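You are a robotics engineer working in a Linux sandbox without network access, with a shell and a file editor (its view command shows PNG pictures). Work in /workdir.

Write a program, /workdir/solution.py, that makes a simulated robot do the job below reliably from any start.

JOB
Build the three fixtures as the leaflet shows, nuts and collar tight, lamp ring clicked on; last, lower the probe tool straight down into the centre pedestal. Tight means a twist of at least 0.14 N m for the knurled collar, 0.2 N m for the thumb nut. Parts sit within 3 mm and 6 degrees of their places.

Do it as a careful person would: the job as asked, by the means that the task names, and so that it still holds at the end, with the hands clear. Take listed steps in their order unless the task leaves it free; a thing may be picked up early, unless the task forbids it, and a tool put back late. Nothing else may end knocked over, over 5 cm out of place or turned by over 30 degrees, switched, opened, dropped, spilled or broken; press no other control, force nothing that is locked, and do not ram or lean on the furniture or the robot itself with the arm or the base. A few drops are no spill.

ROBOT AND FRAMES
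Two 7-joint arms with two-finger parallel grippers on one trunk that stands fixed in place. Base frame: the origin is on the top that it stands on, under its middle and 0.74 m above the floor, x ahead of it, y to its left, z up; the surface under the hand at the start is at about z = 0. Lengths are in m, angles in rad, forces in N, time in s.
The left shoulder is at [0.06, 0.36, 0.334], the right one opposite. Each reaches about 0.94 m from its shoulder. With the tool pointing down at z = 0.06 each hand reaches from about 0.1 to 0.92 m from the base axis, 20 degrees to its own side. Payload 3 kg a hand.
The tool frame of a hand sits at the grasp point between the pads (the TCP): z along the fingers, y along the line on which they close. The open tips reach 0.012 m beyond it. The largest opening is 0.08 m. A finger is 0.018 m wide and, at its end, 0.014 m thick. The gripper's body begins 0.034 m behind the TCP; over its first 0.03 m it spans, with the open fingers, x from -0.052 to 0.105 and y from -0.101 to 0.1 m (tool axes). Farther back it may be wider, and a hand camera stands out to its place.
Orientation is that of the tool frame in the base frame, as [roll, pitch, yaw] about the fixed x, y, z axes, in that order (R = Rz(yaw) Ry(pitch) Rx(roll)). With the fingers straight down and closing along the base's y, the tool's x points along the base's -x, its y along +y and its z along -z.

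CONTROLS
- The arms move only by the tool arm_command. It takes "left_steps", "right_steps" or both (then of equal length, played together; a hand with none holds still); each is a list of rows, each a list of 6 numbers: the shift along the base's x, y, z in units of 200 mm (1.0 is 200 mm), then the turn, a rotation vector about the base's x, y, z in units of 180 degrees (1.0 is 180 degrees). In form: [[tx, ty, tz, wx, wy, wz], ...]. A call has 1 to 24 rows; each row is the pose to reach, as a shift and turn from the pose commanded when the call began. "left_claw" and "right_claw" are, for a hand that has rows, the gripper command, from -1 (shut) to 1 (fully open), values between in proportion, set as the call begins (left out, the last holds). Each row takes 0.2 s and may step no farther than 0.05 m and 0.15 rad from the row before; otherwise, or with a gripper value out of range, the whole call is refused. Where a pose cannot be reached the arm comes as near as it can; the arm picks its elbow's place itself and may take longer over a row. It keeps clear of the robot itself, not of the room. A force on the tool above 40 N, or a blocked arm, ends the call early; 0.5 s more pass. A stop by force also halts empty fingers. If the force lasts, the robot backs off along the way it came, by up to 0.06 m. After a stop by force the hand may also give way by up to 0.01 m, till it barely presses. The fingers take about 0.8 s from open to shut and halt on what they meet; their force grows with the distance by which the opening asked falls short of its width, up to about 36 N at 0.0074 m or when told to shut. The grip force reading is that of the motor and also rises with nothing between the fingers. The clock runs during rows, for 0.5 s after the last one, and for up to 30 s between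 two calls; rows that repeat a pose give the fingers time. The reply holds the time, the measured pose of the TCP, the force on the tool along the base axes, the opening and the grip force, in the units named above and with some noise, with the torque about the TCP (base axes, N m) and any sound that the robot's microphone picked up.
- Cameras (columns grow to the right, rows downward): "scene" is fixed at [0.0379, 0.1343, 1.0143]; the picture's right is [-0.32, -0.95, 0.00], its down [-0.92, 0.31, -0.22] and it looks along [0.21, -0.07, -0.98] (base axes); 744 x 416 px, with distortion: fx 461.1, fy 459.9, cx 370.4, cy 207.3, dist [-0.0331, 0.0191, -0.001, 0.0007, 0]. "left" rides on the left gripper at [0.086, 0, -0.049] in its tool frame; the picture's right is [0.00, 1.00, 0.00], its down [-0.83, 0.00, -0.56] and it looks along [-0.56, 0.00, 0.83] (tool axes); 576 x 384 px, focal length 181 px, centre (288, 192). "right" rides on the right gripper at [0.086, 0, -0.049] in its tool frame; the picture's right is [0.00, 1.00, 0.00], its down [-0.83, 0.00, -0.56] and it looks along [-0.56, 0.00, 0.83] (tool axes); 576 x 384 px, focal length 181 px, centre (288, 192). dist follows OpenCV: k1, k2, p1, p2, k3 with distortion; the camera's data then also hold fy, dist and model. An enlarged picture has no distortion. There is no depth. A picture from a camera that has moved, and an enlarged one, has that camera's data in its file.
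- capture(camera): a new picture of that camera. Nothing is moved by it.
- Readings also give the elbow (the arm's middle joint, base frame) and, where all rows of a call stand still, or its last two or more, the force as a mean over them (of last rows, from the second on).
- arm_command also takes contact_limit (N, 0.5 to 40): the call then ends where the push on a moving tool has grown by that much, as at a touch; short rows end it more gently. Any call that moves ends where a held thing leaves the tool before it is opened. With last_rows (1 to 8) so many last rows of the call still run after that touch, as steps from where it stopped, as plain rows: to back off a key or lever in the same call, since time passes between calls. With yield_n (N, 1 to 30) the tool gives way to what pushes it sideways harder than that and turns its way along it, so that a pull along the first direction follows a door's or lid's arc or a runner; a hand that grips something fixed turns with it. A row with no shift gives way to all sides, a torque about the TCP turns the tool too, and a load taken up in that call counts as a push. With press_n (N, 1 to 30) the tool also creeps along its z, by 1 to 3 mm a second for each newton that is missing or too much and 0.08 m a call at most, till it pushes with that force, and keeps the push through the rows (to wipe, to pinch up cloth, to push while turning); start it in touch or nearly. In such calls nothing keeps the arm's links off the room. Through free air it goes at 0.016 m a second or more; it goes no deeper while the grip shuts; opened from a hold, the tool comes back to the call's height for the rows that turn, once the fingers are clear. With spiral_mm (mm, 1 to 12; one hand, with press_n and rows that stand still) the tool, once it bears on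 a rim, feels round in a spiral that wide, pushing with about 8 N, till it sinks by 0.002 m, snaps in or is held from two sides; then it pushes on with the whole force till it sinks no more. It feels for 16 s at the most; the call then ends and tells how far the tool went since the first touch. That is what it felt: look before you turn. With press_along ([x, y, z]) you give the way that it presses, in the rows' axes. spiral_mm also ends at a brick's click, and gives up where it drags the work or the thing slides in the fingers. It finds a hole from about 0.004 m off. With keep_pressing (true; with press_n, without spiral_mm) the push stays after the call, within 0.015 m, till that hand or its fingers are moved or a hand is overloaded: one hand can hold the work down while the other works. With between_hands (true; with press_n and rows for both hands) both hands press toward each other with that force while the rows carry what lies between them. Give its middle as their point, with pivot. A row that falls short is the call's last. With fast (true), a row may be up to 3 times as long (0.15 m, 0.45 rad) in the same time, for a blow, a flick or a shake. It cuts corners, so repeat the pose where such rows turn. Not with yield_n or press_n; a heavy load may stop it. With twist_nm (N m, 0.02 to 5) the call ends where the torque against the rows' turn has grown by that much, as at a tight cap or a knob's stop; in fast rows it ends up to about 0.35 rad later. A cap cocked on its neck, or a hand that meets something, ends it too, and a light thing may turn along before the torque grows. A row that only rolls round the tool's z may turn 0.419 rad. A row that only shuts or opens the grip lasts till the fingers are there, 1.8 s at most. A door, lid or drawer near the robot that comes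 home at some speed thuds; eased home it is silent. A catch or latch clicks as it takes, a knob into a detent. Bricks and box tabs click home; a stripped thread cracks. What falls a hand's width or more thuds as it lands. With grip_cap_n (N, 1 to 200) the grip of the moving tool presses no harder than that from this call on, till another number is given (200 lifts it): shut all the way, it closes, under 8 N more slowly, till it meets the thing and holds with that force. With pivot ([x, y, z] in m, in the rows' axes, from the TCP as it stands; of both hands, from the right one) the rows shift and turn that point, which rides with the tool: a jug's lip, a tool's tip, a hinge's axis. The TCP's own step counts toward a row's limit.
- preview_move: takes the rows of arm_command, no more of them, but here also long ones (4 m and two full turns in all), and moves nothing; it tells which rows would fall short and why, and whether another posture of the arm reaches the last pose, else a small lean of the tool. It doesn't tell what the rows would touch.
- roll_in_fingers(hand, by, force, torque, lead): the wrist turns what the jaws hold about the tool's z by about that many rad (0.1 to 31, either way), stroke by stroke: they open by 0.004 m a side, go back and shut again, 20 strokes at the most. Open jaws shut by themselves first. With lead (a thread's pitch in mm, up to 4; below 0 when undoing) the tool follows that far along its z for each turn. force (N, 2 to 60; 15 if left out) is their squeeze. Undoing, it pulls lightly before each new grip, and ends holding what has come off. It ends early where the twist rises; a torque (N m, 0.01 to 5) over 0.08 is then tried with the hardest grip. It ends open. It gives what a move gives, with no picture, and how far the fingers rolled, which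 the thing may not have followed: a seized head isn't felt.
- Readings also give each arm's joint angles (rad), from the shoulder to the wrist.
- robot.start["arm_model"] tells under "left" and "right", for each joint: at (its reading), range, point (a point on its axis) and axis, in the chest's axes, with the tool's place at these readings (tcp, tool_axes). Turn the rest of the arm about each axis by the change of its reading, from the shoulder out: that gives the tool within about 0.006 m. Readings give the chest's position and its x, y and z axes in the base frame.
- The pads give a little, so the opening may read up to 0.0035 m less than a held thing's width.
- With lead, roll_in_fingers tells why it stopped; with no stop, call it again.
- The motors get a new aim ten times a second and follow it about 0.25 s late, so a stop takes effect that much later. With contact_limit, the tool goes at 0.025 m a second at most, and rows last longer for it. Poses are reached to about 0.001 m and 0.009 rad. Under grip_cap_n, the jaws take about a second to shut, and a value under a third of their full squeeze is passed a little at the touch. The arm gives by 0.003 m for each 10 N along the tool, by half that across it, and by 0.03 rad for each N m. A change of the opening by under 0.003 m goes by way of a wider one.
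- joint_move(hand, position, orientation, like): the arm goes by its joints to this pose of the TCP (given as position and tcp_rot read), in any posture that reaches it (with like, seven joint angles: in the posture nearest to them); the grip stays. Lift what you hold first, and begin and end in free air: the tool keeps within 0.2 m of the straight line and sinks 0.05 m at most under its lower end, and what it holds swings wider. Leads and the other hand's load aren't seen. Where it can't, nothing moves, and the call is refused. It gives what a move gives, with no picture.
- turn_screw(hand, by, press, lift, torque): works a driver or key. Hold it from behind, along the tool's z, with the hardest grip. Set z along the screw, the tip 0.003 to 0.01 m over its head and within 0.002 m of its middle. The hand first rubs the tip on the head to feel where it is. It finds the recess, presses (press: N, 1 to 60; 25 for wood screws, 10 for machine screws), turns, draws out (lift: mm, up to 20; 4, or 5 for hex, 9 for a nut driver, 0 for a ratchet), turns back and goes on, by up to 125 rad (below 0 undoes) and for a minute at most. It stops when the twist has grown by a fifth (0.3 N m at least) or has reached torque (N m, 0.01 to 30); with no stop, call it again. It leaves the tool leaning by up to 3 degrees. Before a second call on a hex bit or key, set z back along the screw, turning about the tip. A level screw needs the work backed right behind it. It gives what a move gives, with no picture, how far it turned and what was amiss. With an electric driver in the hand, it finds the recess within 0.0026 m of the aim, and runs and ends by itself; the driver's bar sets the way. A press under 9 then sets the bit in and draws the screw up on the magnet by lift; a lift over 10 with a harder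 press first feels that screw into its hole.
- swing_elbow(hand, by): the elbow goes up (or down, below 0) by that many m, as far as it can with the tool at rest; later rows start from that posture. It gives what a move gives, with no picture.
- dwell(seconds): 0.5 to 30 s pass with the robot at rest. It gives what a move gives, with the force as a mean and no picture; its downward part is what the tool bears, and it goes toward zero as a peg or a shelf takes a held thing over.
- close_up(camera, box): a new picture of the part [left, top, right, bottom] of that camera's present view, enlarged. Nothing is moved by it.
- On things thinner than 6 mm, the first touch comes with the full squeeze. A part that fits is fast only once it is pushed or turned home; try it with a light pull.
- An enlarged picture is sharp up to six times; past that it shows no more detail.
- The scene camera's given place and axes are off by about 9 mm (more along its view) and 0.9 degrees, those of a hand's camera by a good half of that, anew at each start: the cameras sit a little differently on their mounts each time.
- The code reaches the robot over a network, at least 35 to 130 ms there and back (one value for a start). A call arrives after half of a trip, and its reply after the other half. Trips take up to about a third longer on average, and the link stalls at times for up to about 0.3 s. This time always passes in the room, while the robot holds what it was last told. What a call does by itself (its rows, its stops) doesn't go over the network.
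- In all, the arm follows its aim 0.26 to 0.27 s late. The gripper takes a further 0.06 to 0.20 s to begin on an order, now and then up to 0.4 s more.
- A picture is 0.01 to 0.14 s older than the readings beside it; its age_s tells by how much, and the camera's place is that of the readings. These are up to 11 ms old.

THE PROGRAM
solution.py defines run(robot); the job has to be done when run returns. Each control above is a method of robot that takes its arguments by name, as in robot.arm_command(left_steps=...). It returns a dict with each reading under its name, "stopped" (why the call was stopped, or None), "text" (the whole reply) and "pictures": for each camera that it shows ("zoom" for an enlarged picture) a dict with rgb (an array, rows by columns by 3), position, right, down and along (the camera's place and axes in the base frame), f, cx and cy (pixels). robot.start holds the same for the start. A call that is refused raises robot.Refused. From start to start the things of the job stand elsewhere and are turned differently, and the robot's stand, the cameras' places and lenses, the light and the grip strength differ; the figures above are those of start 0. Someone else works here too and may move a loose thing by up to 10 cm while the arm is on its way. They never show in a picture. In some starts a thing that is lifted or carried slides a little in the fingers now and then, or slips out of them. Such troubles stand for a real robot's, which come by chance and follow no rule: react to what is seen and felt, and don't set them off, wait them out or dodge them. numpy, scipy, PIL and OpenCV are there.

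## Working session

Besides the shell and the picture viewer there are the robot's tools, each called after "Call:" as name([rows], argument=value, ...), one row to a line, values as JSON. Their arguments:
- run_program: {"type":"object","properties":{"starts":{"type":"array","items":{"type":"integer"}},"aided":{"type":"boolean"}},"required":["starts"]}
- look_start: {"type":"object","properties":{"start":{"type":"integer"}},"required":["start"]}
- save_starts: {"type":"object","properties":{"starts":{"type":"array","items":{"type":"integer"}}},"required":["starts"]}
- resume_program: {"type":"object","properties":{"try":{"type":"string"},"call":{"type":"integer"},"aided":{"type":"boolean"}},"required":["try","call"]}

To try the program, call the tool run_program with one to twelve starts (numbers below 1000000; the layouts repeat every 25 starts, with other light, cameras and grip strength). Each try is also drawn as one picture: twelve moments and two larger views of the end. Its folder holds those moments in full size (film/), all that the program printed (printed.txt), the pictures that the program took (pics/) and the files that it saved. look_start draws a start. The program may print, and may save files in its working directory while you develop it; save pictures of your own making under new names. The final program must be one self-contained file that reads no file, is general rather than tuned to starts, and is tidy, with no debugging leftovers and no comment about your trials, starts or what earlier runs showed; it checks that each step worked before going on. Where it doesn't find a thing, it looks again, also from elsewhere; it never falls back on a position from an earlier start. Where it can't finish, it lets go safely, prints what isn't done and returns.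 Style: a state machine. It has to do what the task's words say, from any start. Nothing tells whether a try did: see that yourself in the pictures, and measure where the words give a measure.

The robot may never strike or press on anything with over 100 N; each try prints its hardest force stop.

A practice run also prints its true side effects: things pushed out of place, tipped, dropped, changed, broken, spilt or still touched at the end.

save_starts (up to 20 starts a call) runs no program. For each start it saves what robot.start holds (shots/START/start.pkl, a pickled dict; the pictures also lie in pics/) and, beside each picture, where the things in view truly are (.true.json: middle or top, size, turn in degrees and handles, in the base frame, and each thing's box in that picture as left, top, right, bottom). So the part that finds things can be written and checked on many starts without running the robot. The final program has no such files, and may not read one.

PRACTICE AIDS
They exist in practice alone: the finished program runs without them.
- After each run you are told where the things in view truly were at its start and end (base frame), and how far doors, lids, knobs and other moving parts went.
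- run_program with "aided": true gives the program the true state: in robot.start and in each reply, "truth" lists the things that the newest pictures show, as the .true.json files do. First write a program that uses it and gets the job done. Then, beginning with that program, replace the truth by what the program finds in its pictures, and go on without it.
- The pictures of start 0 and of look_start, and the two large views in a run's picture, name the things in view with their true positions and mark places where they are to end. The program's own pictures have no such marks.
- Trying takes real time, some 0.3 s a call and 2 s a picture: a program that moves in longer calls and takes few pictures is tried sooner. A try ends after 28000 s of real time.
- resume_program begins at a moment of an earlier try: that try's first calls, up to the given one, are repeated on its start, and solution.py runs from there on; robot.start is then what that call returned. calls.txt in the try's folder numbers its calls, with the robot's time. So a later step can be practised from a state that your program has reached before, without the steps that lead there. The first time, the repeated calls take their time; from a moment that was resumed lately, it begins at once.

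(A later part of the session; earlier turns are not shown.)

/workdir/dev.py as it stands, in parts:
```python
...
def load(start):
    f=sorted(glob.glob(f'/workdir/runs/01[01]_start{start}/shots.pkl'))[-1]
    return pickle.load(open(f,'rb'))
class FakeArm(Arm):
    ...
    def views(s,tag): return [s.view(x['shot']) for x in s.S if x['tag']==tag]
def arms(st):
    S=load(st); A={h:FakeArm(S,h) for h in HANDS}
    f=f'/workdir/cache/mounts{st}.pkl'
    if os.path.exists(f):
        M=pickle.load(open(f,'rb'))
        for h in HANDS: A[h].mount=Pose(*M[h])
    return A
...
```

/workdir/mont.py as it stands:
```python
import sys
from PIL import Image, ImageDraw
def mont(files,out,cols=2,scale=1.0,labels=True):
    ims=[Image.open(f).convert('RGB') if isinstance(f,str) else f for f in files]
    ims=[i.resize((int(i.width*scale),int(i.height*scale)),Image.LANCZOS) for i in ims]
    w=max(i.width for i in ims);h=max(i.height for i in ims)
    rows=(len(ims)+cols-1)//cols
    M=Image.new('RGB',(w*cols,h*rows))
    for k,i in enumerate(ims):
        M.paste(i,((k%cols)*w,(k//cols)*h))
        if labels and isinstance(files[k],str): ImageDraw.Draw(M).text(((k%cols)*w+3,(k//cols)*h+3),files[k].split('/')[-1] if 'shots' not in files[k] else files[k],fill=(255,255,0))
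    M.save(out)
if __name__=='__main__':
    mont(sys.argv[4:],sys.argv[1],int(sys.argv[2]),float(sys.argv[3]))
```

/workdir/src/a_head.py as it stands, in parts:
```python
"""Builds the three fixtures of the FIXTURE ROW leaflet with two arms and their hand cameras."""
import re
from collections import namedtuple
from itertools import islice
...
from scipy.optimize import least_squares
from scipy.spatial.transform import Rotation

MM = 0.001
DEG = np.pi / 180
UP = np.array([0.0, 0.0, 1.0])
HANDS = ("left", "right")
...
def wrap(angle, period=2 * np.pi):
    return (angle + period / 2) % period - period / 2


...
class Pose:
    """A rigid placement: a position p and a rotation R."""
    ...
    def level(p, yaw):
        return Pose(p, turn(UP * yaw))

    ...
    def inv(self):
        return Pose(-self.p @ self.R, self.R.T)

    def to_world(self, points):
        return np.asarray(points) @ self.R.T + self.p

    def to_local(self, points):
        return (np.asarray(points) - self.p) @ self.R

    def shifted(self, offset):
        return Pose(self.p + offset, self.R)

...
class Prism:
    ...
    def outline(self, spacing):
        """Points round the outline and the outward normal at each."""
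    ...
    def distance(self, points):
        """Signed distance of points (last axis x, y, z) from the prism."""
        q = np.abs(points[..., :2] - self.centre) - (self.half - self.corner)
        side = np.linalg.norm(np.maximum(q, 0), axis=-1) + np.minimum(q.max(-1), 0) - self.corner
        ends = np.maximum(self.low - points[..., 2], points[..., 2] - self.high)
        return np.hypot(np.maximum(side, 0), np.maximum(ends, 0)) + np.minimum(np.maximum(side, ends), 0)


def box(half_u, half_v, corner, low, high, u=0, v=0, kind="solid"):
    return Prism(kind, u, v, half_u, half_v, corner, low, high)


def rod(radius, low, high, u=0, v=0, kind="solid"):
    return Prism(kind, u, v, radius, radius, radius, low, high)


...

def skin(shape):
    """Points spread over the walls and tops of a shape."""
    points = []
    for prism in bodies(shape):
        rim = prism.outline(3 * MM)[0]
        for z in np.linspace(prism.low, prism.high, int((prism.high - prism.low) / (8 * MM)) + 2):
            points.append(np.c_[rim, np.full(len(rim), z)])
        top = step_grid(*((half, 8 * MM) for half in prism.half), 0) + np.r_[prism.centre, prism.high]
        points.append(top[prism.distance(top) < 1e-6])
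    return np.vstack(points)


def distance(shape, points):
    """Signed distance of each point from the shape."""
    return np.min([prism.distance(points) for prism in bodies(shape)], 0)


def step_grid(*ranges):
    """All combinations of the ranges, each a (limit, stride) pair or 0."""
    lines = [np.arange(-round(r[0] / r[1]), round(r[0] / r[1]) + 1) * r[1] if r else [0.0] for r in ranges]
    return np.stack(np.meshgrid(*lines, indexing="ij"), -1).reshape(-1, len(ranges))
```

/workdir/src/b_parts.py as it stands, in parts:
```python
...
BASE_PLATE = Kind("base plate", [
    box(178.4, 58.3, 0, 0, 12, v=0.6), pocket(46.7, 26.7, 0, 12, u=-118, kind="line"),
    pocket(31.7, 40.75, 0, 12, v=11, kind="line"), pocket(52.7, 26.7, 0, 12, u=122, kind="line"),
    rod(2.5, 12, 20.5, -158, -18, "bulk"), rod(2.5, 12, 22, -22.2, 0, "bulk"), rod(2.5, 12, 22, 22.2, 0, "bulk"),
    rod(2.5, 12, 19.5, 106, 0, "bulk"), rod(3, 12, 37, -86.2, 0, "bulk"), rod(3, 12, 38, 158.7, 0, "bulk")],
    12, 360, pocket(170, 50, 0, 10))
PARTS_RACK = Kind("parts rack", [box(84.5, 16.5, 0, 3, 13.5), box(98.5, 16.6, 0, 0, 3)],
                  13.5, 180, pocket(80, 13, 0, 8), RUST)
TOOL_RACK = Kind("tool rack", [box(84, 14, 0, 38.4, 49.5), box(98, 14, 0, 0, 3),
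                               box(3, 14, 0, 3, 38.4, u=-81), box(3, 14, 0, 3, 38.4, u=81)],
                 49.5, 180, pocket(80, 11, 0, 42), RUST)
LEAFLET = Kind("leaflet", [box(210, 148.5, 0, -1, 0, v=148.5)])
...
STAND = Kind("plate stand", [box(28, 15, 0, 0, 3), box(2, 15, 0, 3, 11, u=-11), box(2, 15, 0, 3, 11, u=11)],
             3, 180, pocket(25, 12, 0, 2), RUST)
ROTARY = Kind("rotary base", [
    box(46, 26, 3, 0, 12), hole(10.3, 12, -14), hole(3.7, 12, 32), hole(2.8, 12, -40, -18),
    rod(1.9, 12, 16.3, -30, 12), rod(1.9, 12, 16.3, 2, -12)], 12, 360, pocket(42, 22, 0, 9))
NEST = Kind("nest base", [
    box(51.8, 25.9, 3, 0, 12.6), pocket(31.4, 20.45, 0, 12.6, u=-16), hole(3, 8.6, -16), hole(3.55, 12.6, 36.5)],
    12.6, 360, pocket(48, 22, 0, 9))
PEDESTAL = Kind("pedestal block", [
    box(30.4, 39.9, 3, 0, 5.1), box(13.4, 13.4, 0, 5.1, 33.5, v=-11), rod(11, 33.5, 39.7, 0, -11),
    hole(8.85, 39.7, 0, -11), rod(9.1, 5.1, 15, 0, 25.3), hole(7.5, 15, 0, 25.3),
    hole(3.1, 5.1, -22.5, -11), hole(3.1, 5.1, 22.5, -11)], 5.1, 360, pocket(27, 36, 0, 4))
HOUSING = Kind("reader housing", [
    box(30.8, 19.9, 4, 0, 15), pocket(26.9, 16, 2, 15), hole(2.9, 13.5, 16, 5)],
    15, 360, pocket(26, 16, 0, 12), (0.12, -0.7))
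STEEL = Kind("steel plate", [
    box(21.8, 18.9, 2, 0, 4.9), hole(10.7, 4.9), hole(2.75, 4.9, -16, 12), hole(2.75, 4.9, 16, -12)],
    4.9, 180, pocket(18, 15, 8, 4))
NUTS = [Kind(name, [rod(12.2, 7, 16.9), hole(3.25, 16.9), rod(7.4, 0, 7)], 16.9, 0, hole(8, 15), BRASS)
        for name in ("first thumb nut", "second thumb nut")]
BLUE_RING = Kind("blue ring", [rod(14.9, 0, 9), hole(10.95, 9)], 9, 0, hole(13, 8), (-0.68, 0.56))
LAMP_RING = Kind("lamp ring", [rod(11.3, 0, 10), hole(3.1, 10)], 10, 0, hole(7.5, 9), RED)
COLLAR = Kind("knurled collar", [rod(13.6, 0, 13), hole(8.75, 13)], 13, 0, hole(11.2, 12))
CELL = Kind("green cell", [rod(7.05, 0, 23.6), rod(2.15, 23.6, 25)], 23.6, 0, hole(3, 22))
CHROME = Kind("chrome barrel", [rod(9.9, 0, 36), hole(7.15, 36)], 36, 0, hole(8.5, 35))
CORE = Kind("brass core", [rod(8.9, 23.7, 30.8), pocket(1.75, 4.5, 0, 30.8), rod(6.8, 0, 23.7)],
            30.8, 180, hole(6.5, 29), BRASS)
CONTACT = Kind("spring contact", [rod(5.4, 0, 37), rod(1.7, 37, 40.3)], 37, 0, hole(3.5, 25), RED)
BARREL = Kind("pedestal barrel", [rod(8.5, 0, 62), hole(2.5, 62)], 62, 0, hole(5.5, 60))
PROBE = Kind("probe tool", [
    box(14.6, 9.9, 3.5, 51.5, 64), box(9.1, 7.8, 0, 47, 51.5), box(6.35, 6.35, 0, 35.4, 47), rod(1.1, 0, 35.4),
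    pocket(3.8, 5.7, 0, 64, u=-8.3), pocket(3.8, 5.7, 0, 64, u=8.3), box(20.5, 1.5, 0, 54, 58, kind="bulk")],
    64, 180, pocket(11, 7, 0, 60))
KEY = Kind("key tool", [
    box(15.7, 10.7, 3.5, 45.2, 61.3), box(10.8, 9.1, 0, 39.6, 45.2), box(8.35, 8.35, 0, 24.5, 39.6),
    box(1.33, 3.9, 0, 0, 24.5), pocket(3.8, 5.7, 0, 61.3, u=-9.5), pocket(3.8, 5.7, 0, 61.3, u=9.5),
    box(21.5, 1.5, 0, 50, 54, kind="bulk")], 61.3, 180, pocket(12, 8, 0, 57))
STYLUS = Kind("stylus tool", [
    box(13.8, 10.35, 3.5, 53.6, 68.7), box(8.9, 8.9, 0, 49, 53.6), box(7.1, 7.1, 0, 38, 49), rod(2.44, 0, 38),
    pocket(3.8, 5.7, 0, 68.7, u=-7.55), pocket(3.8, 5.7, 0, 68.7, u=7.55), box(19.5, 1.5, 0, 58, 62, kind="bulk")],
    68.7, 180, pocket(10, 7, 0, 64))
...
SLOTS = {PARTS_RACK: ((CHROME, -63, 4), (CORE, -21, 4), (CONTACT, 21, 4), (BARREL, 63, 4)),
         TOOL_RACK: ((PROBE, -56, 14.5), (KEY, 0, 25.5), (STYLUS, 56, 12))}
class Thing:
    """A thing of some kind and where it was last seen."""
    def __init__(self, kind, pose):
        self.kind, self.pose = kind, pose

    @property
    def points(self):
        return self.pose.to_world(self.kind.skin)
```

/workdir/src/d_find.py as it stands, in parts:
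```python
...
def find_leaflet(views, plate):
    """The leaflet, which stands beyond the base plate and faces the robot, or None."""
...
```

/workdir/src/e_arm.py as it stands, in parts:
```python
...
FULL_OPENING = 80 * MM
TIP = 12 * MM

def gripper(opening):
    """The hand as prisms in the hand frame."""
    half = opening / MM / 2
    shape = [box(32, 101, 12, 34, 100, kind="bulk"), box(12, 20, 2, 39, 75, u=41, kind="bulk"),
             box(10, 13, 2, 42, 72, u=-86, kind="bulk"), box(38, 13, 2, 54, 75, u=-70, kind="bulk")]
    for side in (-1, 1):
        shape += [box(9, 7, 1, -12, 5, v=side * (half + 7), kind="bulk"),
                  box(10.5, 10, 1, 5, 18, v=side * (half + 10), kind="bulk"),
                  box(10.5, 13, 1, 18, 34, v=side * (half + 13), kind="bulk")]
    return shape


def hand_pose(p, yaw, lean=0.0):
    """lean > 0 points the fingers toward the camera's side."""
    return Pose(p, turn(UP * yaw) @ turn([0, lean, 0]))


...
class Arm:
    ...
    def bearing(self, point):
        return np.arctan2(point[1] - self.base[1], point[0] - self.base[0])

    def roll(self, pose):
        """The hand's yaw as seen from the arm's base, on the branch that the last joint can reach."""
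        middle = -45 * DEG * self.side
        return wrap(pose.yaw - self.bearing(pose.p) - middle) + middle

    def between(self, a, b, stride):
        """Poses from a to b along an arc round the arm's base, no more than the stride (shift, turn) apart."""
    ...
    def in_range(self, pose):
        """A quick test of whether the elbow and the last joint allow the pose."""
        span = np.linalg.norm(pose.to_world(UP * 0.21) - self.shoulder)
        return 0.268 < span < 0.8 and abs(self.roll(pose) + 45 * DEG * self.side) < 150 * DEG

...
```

```bash
cd /workdir; cat > src/f_plan.py <<'E'
# ---------------------------------------------------------------- the steps of the leaflet

ACROSS_V, ACROSS_EITHER, ANY_WAY = (0, 180), (0, 90, 180, 270), range(0, 360, 15)


class Step:
    """How one part goes onto its host. Places are in mm, in the host's frame and the part's.

    seat: where the part's foot ends. entry: the height at which the foot first meets anything.
    tips: where the fingertips hold the part, which is so wide there, in any of these ways.
    twist: the torque that a screwed part is to hold. click: the push that snaps a part on.
    """

    def __init__(self, part, host, seat, entry, tips, width, ways, twist=0.0, click=0.0):
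        self.part, self.host, self.ways, self.twist, self.click = part, host, np.array(ways) * DEG, twist, click
        self.seat, self.tips = Pose(np.array(seat) * MM), np.array(tips) * MM
        self.depth, self.width = (entry - seat[2]) * MM, width * MM
        self.opening = self.width + 8 * MM

    def grips(self, lean=0.0):
        """Hand poses in the part's frame."""
        drop = max(TIP * np.cos(lean) + 6 * MM * abs(np.sin(lean)), 9 * MM * (np.cos(lean) + abs(np.sin(lean))))
        return [hand_pose(self.tips + UP * drop, way, lean) for way in self.ways]


STEPS = [
    Step(ROTARY, BASE_PLATE, (-118.1, 0, 12), 37, (0, 0, 2), 52, ACROSS_V),
    Step(PEDESTAL, BASE_PLATE, (0, 11, 12), 22, (0, -11, 18), 26.8, ACROSS_EITHER),
    Step(NEST, BASE_PLATE, (122.1, 0, 12), 38, (0, 0, 2), 51.8, ACROSS_V),
    Step(NUTS[0], BASE_PLATE, (-86.2, 0, 24), 37, (0, 0, 8), 24.4, ANY_WAY, twist=0.2),
    Step(NUTS[1], BASE_PLATE, (158.7, 0, 24.6), 38, (0, 0, 8), 24.4, ANY_WAY, twist=0.2),
    Step(CHROME, ROTARY, (-14, 0, 2), 12, (0, 0, 20), 19.8, ANY_WAY),
    Step(STEEL, ROTARY, (-14, 0, 12), 42, (0, 0, 0.7), 37.8, ACROSS_V),
    Step(CORE, CHROME, (0, 0, 12.3), 36, (0, 0, 24.5), 17.8, ANY_WAY),
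    Step(BLUE_RING, CHROME, (0, 0, 13), 43.5, (0, 0, 1.5), 29.8, ANY_WAY),
    Step(CONTACT, PEDESTAL, (0, -11, 12), 39.7, (0, 0, 29), 10.8, ANY_WAY),
    Step(CELL, PEDESTAL, (0, 25.3, 4), 15, (0, 0, 13), 14.1, ANY_WAY),
    Step(BARREL, PEDESTAL, (0, -11, 10), 55, (0, 0, 44), 17, ANY_WAY),
    Step(COLLAR, BARREL, (0, 0, 23), 62, (0, 0, 3), 27.2, ANY_WAY, twist=0.14),
    Step(LAMP_RING, BARREL, (0, 0, 55), 62, (0, 0, 1.5), 22.6, ANY_WAY, click=20),
    Step(HOUSING, NEST, (-16, 0, 8.6), 12.6, (0, 0, 5.5), 39.8, ACROSS_V),
    Step(KEY, CORE, (0, 0, 15), 30.8, (0, 0, 47), 21.4, ACROSS_V),
    Step(STYLUS, HOUSING, (16, 5, 0), 15, (0, 0, 55), 20.7, ACROSS_V),
    Step(PROBE, LAMP_RING, (0, 0, -24), 10, (0, 0, 52), 19.8, ACROSS_V),
]


# ---------------------------------------------------------------- planning

HOVER = Pose(UP * 45 * MM)
Plan = namedtuple("Plan", "arm grip goal final")


def room(hand, opening, points):
    """The gap between the hand and the nearest of the points, or the table."""
    shape = gripper(opening)
    up = hand.R[2]
    lows = [hand.p[2] + up[:2] @ p.centre - np.abs(up[:2]) @ p.half + min(up[2] * p.low, up[2] * p.high) for p in shape]
    local = hand.to_local(points[points[:, 2] > min(lows) - 0.2 * MM])
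    local = local[(np.abs(local[:, :2]) < 0.135).all(1)]
    return min(distance(shape, local).min(initial=0.03), min(lows[:-2]))


def part_room(kind, pose, points):
    """The gap between a part and the nearest of the points."""
    local = pose.to_local(points)
    return distance(kind.shape, local[np.linalg.norm(local[:, :2], axis=1) < kind.size + 0.03]).min(initial=0.03)


class Scene:
    """Where the things were last seen, and the ways between them."""

    def __init__(self, arms):
        self.arms, self.things = arms, {}
        self.columns = np.vstack([skin([rod(104, 0, 160)]) + arm.base for arm in arms])

    def __getitem__(self, kind):
        return self.things[kind].pose

    def __setitem__(self, kind, pose):
        self.things[kind] = Thing(kind, pose)

    def others(self, *kinds):
        return [thing for kind, thing in self.things.items() if kind not in kinds]

    def obstacles(self, *kinds, near=None):
        """Points on the arms' bases and on all things but these."""
        points = np.vstack([self.columns] + [thing.points for thing in self.others(*kinds)])
        return points if near is None else points[np.linalg.norm((points - near)[:, :2], axis=1) < 0.21]

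    def blockers(self, kind, point):
        """The things that may hide a part of this one."""
        return [(thing.pose, thing.kind.shape) for thing in self.others(kind, LEAFLET)
                if np.linalg.norm(thing.pose.p - point) < thing.kind.size + kind.size + 0.06]

    def route(self, arm, start, end, opening, load=None):
        """A path from start to end that goes just high enough. load: a kind and its pose in the hand."""
        points = self.obstacles(*load[:1] if load else ())
        for height in np.arange(max(start.p[2], end.p[2]), 0.36, 0.012):
            up, over = (pose * Pose(UP * (height - pose.p[2]) / pose.R[2, 2]) for pose in (start, end))
            poses = arm.between(up, over, (0.015, 0.15))
            if all(room(pose.shifted(-UP * 0.012), opening, points) > 6 * MM and (
                    not load or part_room(load[0], pose * load[1], points) > 12 * MM) for pose in poses):
                break
        return [up, over, end]

    def effort(self, arm, hand, opening, points):
        """How awkward it is for the arm to bring its hand to this pose."""
        if not (arm.in_range(hand) and arm.in_range(hand * HOVER)):
            return np.inf
        gap = min(room(hand * Pose(UP * back), opening, points) for back in (0, 0.015, 0.04))
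        if gap < 2 * MM:
            return np.inf
        stretch = np.linalg.norm(hand.p - arm.base)
        return (max(14 * MM - gap, 0) / (4 * MM)) ** 2 + (arm.roll(hand) / 1.5) ** 2 + (stretch / 0.4) ** 2

    def rated_grips(self, step, arm, pose, lean=0.0):
        points = self.obstacles(step.part, near=pose.p)
        rated = [(self.effort(arm, pose * grip, step.opening, points), grip) for grip in step.grips(lean)]
        return [(effort, grip) for effort, grip in rated if effort < np.inf]

    def assembly_plans(self, step, pose):
        """Ways to take the part from this pose straight to its seat, the easiest first."""
        seat, period, plans = self[step.host] * step.seat, step.part.period, []
        seat = Pose.level(seat.p, self[BASE_PLATE].yaw)
        for arm in self.arms:
            picks = self.rated_grips(step, arm, pose)
            places = self.rated_grips(step, arm, seat) if picks else []
            for effort, grip in picks:
                ends = [(more + 0.2 * abs(wrap((seat * end).yaw - (pose * grip).yaw)), end) for more, end in places
                        if not period or abs(wrap(end.yaw - grip.yaw, period)) < DEG]
                if ends:
                    more, end = min(ends, key=lambda rated: rated[0])
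                    plans.append((effort + more, Plan(arm, grip, seat * end * grip.inv(), True)))
        return [plan for _, plan in sorted(plans, key=lambda rated: rated[0])]

    def free_spots(self, kind, near):
        """Places on the table with room for the part, the nearest first."""
        spots = step_grid((0.16, 0.02), (0.5, 0.02), 0) + [0.29, 0, 0]
        gaps = cKDTree(self.obstacles(kind)[:, :2]).query(spots[:, :2])[0]
        spots = spots[gaps > min(kind.size, 0.035) + 0.022]
        return spots[np.argsort(np.linalg.norm(spots - near, axis=1))]

    def fetch_plans(self, step):
        """Ways to bring an awkward part to a free spot, from which it can be taken to its seat."""
        pose, kind = self[step.part], step.part
        picks = [(effort + (lean / 20) ** 2, arm, grip) for arm in self.arms for lean in (0, 15, 25, 35, 45, 52)
                 for effort, grip in self.rated_grips(step, arm, pose, lean * DEG)]
        spots = [spot for spot in self.free_spots(kind, pose.p)
                 if min(np.linalg.norm(spot - arm.base) for arm in self.arms) > 0.275]
        for _, arm, grip in sorted(picks, key=lambda rated: rated[0]):
            for spot in spots[:60]:
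                yaw = self[BASE_PLATE].yaw if kind.period else pose.yaw + arm.bearing(spot) - arm.bearing(pose.p)
                goal, points = Pose.level(spot, yaw), self.obstacles(kind, near=spot)
                if (part_room(kind, goal, points) > 15 * MM and self.effort(arm, goal * grip, step.opening, points) < 7
                        and self.assembly_plans(step, goal)):
                    yield Plan(arm, grip, goal, False)
                    break


E
python3 - <<'E'
s=open('/workdir/src/a_head.py').read()
s=s.replace("from scipy.spatial.transform","from scipy.spatial import cKDTree\nfrom scipy.spatial.transform")
s=s.replace("import re\n","")
open('/workdir/src/a_head.py','w').write(s)
s=open('/workdir/src/e_arm.py').read()
old=s[s.index("def gripper"):s.index("def hand_pose")]
new='''def gripper(opening):
    """The hand as prisms in the hand frame, the two fingertips last."""
    half = opening / MM / 2
    shape = [box(32, 101, 12, 34, 100, kind="bulk"), box(12, 20, 2, 39, 75, u=41, kind="bulk"),
             box(10, 13, 2, 42, 72, u=-86, kind="bulk"), box(38, 13, 2, 54, 75, u=-70, kind="bulk"),
             rod(55, 100, 250, kind="bulk")]
    for half_u, half_v, low, high in ((10.5, 13, 18, 34), (10.5, 10, 5, 18), (9, 7, -12, 5)):
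        shape += [box(half_u, half_v, 1, low, high, v=side * (half + half_v), kind="bulk") for side in (-1, 1)]
    return shape


'''
s=s.replace(old,new)
open('/workdir/src/e_arm.py','w').write(s)
E
cat > t4.py <<'E'
from dev import *
import time,sys
class PArm(Arm):
    def __init__(s,h):
        s.hand=h; s.side=1 if h=='left' else -1; s.base=np.array([0.06,0.36*s.side,0]); s.shoulder=s.base+UP*0.334
def scene_of(st):
    f=f'cache/map{st}.pkl'
    sc=Scene([PArm(h) for h in HANDS])
    ks={k.name:k for k in [BASE_PLATE,LEAFLET,PARTS_RACK,TOOL_RACK,STAND]+[s.part for s in STEPS]}
    if not os.path.exists(f):
        A=arms(st); plate=Pose.level((0.31,-0.05,0),-90*DEG); sc[BASE_PLATE]=plate
        sc[LEAFLET]=find_leaflet(A['left'].views('full')+A['right'].views('full'),plate).pose
        for h,kk in {'left':[PARTS_RACK,NUTS[0],BLUE_RING,LAMP_RING,ROTARY,STEEL,STAND,CELL,COLLAR],'right':[TOOL_RACK,NUTS[1],HOUSING,PEDESTAL,NEST]}.items():
            a=A[h]; V=a.views('tile'); zone=np.array([(0.08,0.0),(0.53,0.52*a.side)])
            for k in kk:
                r=(find_rack if k in(PARTS_RACK,TOOL_RACK,STAND) else find_loose)(k,V,zone,sc.others(*[STEEL]*(k is STAND)))
                if r:
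                    sc[k]=r.pose
                    for part,u,z in SLOTS.get(k,()): sc[part]=r.pose*Pose((u*MM,0,z*MM))
        pickle.dump({k.name:(t.pose.p,t.pose.R) for k,t in sc.things.items()},open(f,'wb'))
    for n,(p,R) in pickle.load(open(f,'rb')).items(): sc[ks[n]]=Pose(p,R)
    if STAND not in sc.things: sc[STAND]=Pose.level((0.33,0.213,0),-90*DEG)
    return sc
if __name__=='__main__':
  cv2.setNumThreads(1)
  for st in map(int,sys.argv[1:]):
    sc=scene_of(st); out=[]; t0=time.time()
    for step in STEPS:
        pose=sc[step.part]; P=sc.assembly_plans(step,pose); s=step.part.name[:6]
        if not P:
            F=next(sc.fetch_plans(step),None)
            if F is None: s+=' NONE(%.0f,%.0f)'%tuple(pose.p[:2]*1000)
            else:
                s+=' fetch%s%.0f'%(F.arm.hand[0],F.grip.tilt/DEG); pose=F.goal; P=sc.assembly_plans(step,pose)
        if P:
            p=P[0]; g=[room(x*p.grip,step.opening,sc.obstacles(step.part))*1000 for x in(pose,p.goal)]
            s+=' %s %.0f/%.0f'%(p.arm.hand[0].upper(),(pose*p.grip).yaw/DEG,(p.goal*p.grip).yaw/DEG)+(' gap%.0f/%.0f'%tuple(g) if min(g)<8 else '')
        sc[step.part]=Pose.level((sc[step.host]*step.seat).p,-90*DEG); out.append(s)
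    print(st,'; '.join(out),'%.0fs'%(time.time()-t0),flush=True)
E
(python3 t4.py 0 1 2 3 4 5 > /tmp/a.txt 2>&1 &  python3 t4.py 6 7 8 9 10 11 > /tmp/b.txt 2>&1; wait); cat /tmp/a.txt /tmp/b.txt
```

```text
Still running in the background as job /tmp/bash_jobs.1000/8aa7bf707bd0 (pid 2729).
```

```bash
cat /tmp/a.txt /tmp/b.txt; ps aux --sort=-%cpu | head -4; ls /workdir/cache
```

```text
0 rotary R 100/90; pedest fetchr45 R 0/0; nest b L -132/-90; first  L -15/-45; second R 165/15; chrome L -60/-60; steel  NONE(339,215); brass  L -45/-45; blue r NONE(185,321); spring L -60/-60; green  L -0/0; pedest L -45/-45; knurle R 60/60 gap20/7; lamp r L 0/-45 gap18/7; reader NONE(326,-346); key to R 90/90; stylus R 90/90; probe  R 90/90 5s
1 rotary L -86/-90 gap7/23; pedest fetchr35 R 0/0; nest b NONE(199,-244); first  L -15/-45; second R 180/15; chrome L -60/-60; steel  R 105/90; brass  L -45/-45; blue r NONE(200,283); spring L -60/-60; green  L -0/0; pedest L -45/-45; knurle L -30/-45 gap20/7; lamp r L -15/-45 gap18/7; reader NONE(325,-343); key to R 90/90; stylus R 90/90; probe  R 90/90 94s
2 rotary R 73/90; pedest fetchr45 R 90/90; nest b NONE(178,-262); first  L 0/-45; second R -15/15; chrome L -60/-60; steel  NONE(325,172); brass  L -45/-45; blue r NONE(180,301); spring L -60/-60; green  L 15/0; pedest L -45/-45; knurle L -30/-45 gap20/7; lamp r R 30/30 gap18/7; reader fetchr25 R 90/90; key to R 90/90; stylus R 90/90; probe  R 90/90 5s
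6 rotary R 92/90; pedest fetchr15 R 0/0; nest b NONE(205,-289); first  L 0/-45; second R 150/15; chrome L -60/-60; steel  fetchr15 L -90/-90; brass  L -45/-45; blue r NONE(160,290); spring L -45/-45; green  fetchl15 L 4/0; pedest L -45/-45; knurle L -15/-45 gap15/7; lamp r L -0/-45 gap18/7; reader NONE(328,-346); key to R 90/90; stylus R 90/90; probe  R 90/90 6s
7 rotary R 90/90 gap3/23; pedest fetchr15 R 0/0; nest b NONE(185,-333); first  L -45/-45; second fetchr25 R -9/15 gap6/13; chrome L -60/-60; steel  NONE(348,204); brass  L 45/45; blue r NONE(143,238); spring L 45/-45; green  R 75/0; pedest L -45/-45; knurle L -15/-45 gap20/7; lamp r NONE(178,384); reader NONE(318,-293); key to R 90/90; stylus R 90/90; probe  R 90/90 53s
USER       PID %CPU %MEM    VSZ   RSS TTY      STAT START   TIME COMMAND
agent     2858 20.0  0.1   7112  4224 ?        R    17:26   0:00 ps aux --sort=-%cpu
a.txt
b.txt
det.pkl
map0.pkl
map1.pkl
map2.pkl
map3.pkl
map6.pkl
map7.pkl
map8.pkl
mounts0.pkl
mounts1.pkl
mounts10.pkl
mounts11.pkl
mounts2.pkl
mounts3.pkl
mounts4.pkl
mounts5.pkl
mounts6.pkl
mounts7.pkl
mounts8.pkl
mounts9.pkl
```

```bash
kill -- -$(cat /tmp/bash_jobs.1000/8aa7bf707bd0/pid); cd /workdir; cat > src/f_plan.py <<'E'
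# ---------------------------------------------------------------- the steps of the leaflet

Grip = namedtuple("Grip", "pose width")
CLEARANCE = 8 * MM


class Step:
    """How one part goes onto its host. Places and widths are in mm.

    seat: where the part's foot ends, and entry: the height at which it first meets anything (host's frame).
    tips: where the fingertips hold the part (its own frame); they may also be a way along u.
    widths: how wide it is there, across v and across u; a round part has one.
    twist: the torque that a screwed part is to hold. click: the push that snaps a part on.
    """

    def __init__(self, part, host, seat, entry, tips, widths, along=0, twist=0.0, click=0.0):
        self.part, self.host, self.twist, self.click = part, host, twist, click
        self.seat, self.depth = Pose(np.array(seat) * MM), (entry - seat[2]) * MM
        self.tips = [np.add(tips, (u, 0, 0)) * MM for u in sorted({0, -along, along})]
        ways = range(0, 360, 15 if len(widths) == 1 else 90)
        self.ways = [(way * DEG, widths[way // 90 % len(widths)] * MM) for way in ways]

    def grips(self, lean=0.0):
        """Hand poses in the part's frame, with the fingertips at the right height."""
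        cos, sin = np.cos(lean), abs(np.sin(lean))
        drop = max(TIP * cos + 6 * MM * sin, 9 * MM * (cos + sin))
        return [Grip(hand_pose(tips + UP * drop, way, lean), width)
                for tips in self.tips for way, width in self.ways if width + CLEARANCE < FULL_OPENING]


STEPS = [
    Step(ROTARY, BASE_PLATE, (-118.1, 0, 12), 37, (0, 0, 2), (52, 92), along=28),
    Step(PEDESTAL, BASE_PLATE, (0, 11, 12), 22, (0, -11, 18), (26.8, 26.8)),
    Step(NEST, BASE_PLATE, (122.1, 0, 12), 38, (0, 0, 2), (51.8, 103.6), along=34),
    Step(NUTS[0], BASE_PLATE, (-86.2, 0, 24), 37, (0, 0, 8), (24.4,), twist=0.2),
    Step(NUTS[1], BASE_PLATE, (158.7, 0, 24.6), 38, (0, 0, 8), (24.4,), twist=0.2),
    Step(CHROME, ROTARY, (-14, 0, 2), 12, (0, 0, 20), (19.8,)),
    Step(STEEL, ROTARY, (-14, 0, 12), 42, (0, 0, 0.7), (37.8, 43.6)),
    Step(CORE, CHROME, (0, 0, 12.3), 36, (0, 0, 24.5), (17.8,)),
    Step(BLUE_RING, CHROME, (0, 0, 13), 43.5, (0, 0, 1.2), (29.8,)),
    Step(CONTACT, PEDESTAL, (0, -11, 12), 39.7, (0, 0, 29), (10.8,)),
    Step(CELL, PEDESTAL, (0, 25.3, 4), 15, (0, 0, 13), (14.1,)),
    Step(BARREL, PEDESTAL, (0, -11, 10), 55, (0, 0, 44), (17,)),
    Step(COLLAR, BARREL, (0, 0, 23), 62, (0, 0, 3), (27.2,), twist=0.14),
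    Step(LAMP_RING, BARREL, (0, 0, 55), 62, (0, 0, 1.2), (22.6,), click=20),
    Step(HOUSING, NEST, (-16, 0, 8.6), 12.6, (0, 0, 5.5), (39.8, 61.6)),
    Step(KEY, CORE, (0, 0, 15), 30.8, (0, 0, 47), (21.4, 99)),
    Step(STYLUS, HOUSING, (16, 5, 0), 15, (0, 0, 55), (20.7, 99)),
    Step(PROBE, LAMP_RING, (0, 0, -24), 10, (0, 0, 52), (19.8, 99)),
]


# ---------------------------------------------------------------- planning

HOVER = Pose(UP * 45 * MM)
Plan = namedtuple("Plan", "arm grip goal final")


def room(hand, opening, points):
    """The gap between the hand and the nearest of the points, or the table."""
    shape = gripper(opening)
    up = hand.R[2]
    lows = [hand.p[2] + up[:2] @ p.centre - np.abs(up[:2]) @ p.half + min(up[2] * p.low, up[2] * p.high) for p in shape]
    local = hand.to_local(points[points[:, 2] > min(lows) - 0.2 * MM])
    local = local[(np.abs(local[:, :2]) < 0.125).all(1)]
    return min(distance(shape, local).min(initial=0.02), min(lows[:-2]))


def part_room(kind, pose, points):
    """The gap between a part and the nearest of the points."""
    local = pose.to_local(points)
    return distance(kind.shape, local[np.linalg.norm(local[:, :2], axis=1) < kind.size + 0.03]).min(initial=0.03)


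def easiest(rated):
    return [entry[1] for entry in sorted(rated, key=lambda entry: entry[0])]


class Scene:
    """Where the things were last seen, and the ways between them."""

    def __init__(self, arms):
        self.arms, self.things = arms, {}
        self.columns = np.vstack([skin([rod(100, 0, 160)], 8 * MM) + arm.base for arm in arms])

    def __getitem__(self, kind):
        return self.things[kind].pose

    def __setitem__(self, kind, pose):
        self.things[kind] = Thing(kind, pose)

    def others(self, *kinds):
        return [thing for kind, thing in self.things.items() if kind not in kinds]

    def obstacles(self, *kinds, near=None):
        """Points on the arms' bases and on all things but these."""
        points = np.vstack([self.columns] + [thing.points for thing in self.others(*kinds)])
        return points if near is None else points[np.linalg.norm((points - near)[:, :2], axis=1) < 0.21]

    def blockers(self, kind, point):
        """The things that may hide a part of this one."""
        return [(thing.pose, thing.kind.shape) for thing in self.others(kind, LEAFLET)
                if np.linalg.norm(thing.pose.p - point) < thing.kind.size + kind.size + 0.06]

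    def seat(self, step):
        return Pose.level((self[step.host] * step.seat).p, self[BASE_PLATE].yaw)

    def route(self, arm, start, end, opening, load=None):
        """A path from start to end that goes just high enough. load: a kind and its pose in the hand."""
        points = self.obstacles(*load[:1] if load else ())
        for height in np.arange(max(start.p[2], end.p[2]), 0.4, 0.012):
            up, over = (pose * Pose(UP * (height - pose.p[2]) / pose.R[2, 2]) for pose in (start, end))
            if all(room(pose.shifted(-UP * 0.012), opening, points) > 3 * MM and (
                    not load or part_room(load[0], pose * load[1], points) > 12 * MM)
                    for pose in arm.between(up, over, (0.015, 0.15))):
                break
        return [up, over, end]

    @staticmethod
    def effort(arm, pose, grip, points):
        """How awkward it is for the arm to take this grip on a part at this pose."""
        hand = pose * grip.pose
        if not (arm.in_range(hand) and arm.in_range(hand * HOVER)):
            return np.inf
        gap = np.inf
        for back in (0, 0.015, 0.04):
            gap = min(gap, room(hand * Pose(UP * back), grip.width + CLEARANCE, points))
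            if gap < 2 * MM:
                return np.inf
        return ((max(14 * MM - gap, 0) / (4 * MM)) ** 2 + (arm.roll(hand) / 1.5) ** 2
                + (np.linalg.norm(hand.p - arm.base) / 0.4) ** 2 + abs(grip.pose.p[0]) / 0.012)

    def rated_grips(self, step, arm, pose, lean=0.0):
        points = self.obstacles(step.part, near=pose.p)
        rated = [(self.effort(arm, pose, grip, points), grip) for grip in step.grips(lean)]
        return [(effort, grip) for effort, grip in rated if effort < np.inf]

    def places(self, step):
        """For each arm, the rated grips with which it can seat the part."""
        return {arm: self.rated_grips(step, arm, self.seat(step)) for arm in self.arms}

    def assembly_plans(self, step, pose, places):
        """Ways to take the part from this pose straight to its seat, the easiest first."""
        seat, period, plans = self.seat(step), step.part.period, []
        for arm in self.arms:
            for effort, grip in self.rated_grips(step, arm, pose) if places[arm] else ():
                ends = [(more + 0.2 * abs(wrap((seat * end.pose).yaw - (pose * grip.pose).yaw)), end.pose)
                        for more, end in places[arm] if np.allclose(end.pose.p, grip.pose.p)
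                        and (not period or abs(wrap(end.pose.yaw - grip.pose.yaw, period)) < DEG)]
                if ends:
                    more, end = min(ends, key=lambda rated: rated[0])
                    plans.append((effort + more, Plan(arm, grip, seat * end * grip.pose.inv(), True)))
        return easiest(plans)

    def free_spots(self, step, places):
        """Level poses on the table from which the part can go to its seat, the nearest first."""
        kind = step.part
        spots = step_grid((0.15, 0.025), (0.5, 0.025), 0) + [0.29, 0, 0]
        spots = spots[cKDTree(self.obstacles(kind)[:, :2]).query(spots[:, :2])[0] > min(kind.size, 0.03) + 0.022]
        for spot in spots[np.argsort(np.linalg.norm(spots - self[kind].p, axis=1))]:
            goal = Pose.level(spot, self[BASE_PLATE].yaw)
            if (min(np.linalg.norm(spot - arm.base) for arm in self.arms) > 0.275
                    and part_room(kind, goal, self.obstacles(kind, near=spot)) > 18 * MM and self.assembly_plans(step, goal, places)):
                yield goal

    def fetch_plans(self, step, places):
        """Ways to lift an awkward part to a free spot."""
        pose, kind = self[step.part], step.part
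        picks = easiest((effort + (lean / 20) ** 2, (arm, grip)) for arm in self.arms for lean in (-25, -15, 0, 15, 25, 35, 40, 45)
                        for effort, grip in self.rated_grips(step, arm, pose, lean * DEG))
        spots = list(islice(self.free_spots(step, places), 14)) if picks else []
        for arm, grip in picks:
            for goal in spots:
                if not kind.period:
                    goal = Pose.level(goal.p, pose.yaw + arm.bearing(goal.p) - arm.bearing(pose.p))
                points = self.obstacles(kind, near=goal.p)
                if self.effort(arm, goal, grip, points) < 14:
                    yield Plan(arm, grip, goal, False)
                    break


E
python3 - <<'E'
s=open('/workdir/src/a_head.py').read()
s=s.replace("def skin(shape):","def skin(shape, spacing=3 * MM):").replace("rim = prism.outline(3 * MM)[0]","rim = prism.outline(spacing)[0]")
open('/workdir/src/a_head.py','w').write(s)
s=open('/workdir/src/b_parts.py').read()
s=s.replace('''        self.kind, self.pose = kind, pose

    @property
    def points(self):
        return self.pose.to_world(self.kind.skin)
''','''        self.kind, self.pose, self.points = kind, pose, pose.to_world(kind.skin)
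''')
open('/workdir/src/b_parts.py','w').write(s)
s=open('/workdir/t4.py').read()
s=s.replace("pose=sc[step.part]; P=sc.assembly_plans(step,pose);","pose=sc[step.part]; pl=sc.places(step); P=sc.assembly_plans(step,pose,pl);").replace("sc.fetch_plans(step)","sc.fetch_plans(step,pl)").replace("P=sc.assembly_plans(step,pose)","P=sc.assembly_plans(step,pose,pl)")
s=s.replace("x*p.grip,step.opening","x*p.grip.pose,p.grip.width+CLEARANCE").replace("*p.grip)","*p.grip.pose)").replace("F.grip.tilt","F.grip.pose.tilt")
open('/workdir/t4.py','w').write(s)
E
export OPENBLAS_NUM_THREADS=1; (timeout 500 python3 t4.py 0 1 2 3 4 5 > /tmp/a.txt 2>&1 &  timeout 500 python3 t4.py 6 7 8 9 10 11 > /tmp/b.txt 2>&1; wait); cat /tmp/a.txt /tmp/b.txt | tr ';' '\n' | grep -E "^[0-9]|fetch|NONE|gap[0-6]/|gap[0-9]+/[0-6]\b|s$|Error" | tr '\n' ';' | sed 's/s;/s\n/g'
```

```text
0 rotary R 100/90; pedest fetchr40 R 0/0; steel  fetchl0 L -90/-90; blue r NONE(185,321); reader fetchr0 R 90/90; probe  R 90/90 7s
1 rotary L -86/-90 gap7/20; pedest fetchr35 R 0/0; nest b NONE(199,-244); blue r NONE(200,283); reader fetchr0 R 90/90; probe  R 90/90 7s
2 rotary R 73/90; pedest fetchr35 R 90/90; nest b NONE(178,-262); steel  NONE(325,172); blue r NONE(180,301); reader fetchr15 R 90/90; probe  R 90/90 8s
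3 rotary L -124/-90; second fetchr25 R -26/15 gap7/13; blue r NONE(234,193); lamp r fetchl15 L -3/-45 gap18/7; reader fetchl15 R 90/90; probe  R 90/90 20s
4 rotary R 68/90; nest b fetchr25 R 90/90; second fetchr15 R -20/15; blue r NONE(209,295); reader fetchr0 R 90/90; probe  R 90/90 7s
5 rotary R 82/90; pedest fetchr15 R 0/0; steel  fetchr45 L -90/-90; blue r NONE(181,249); spring L 45/-45 gap4/20; lamp r fetchl15 L -0/-45 gap18/7; reader fetchr15 R 90/90; probe  R 90/90 6s
6 rotary R 92/90; pedest fetchr15 R 0/0; nest b NONE(205,-289); steel  fetchl15 L -90/-90; blue r NONE(160,290); green  fetchl15 L 5/0; reader fetchr0 R 90/90; probe  R 90/90 10s
7 rotary R 90/90; pedest fetchr15 R 0/0; nest b NONE(185,-333); second fetchr25 R -25/15 gap7/13; steel  NONE(348,204); blue r NONE(143,238); lamp r NONE(178,384); reader fetchr0 R 90/90; probe  R 90/90 12s
8 rotary R 100/90; pedest fetchr45 R 0/0; second fetchr25 R -23/15 gap6/13; blue r NONE(337,366); green  R 165/0 gap4/11; reader fetchr15 R 90/90; probe  R 90/90 22s
9 rotary R 98/90; pedest fetchl25 R 90/90; steel  NONE(343,196); blue r NONE(231,310); reader fetchr0 R 90/90; probe  R 90/90 6s
10 rotary R 99/90; pedest NONE(183,-435); steel  fetchl15 L -90/-90; blue r NONE(223,249); green  R -180/0 gap5/11; reader fetchr25 R 90/90; probe  R 90/90 5s
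11 rotary R 89/90; pedest fetchr15 R 0/0; blue r NONE(186,313); reader fetchr15 R 90/90; probe  R 90/90 4s
```

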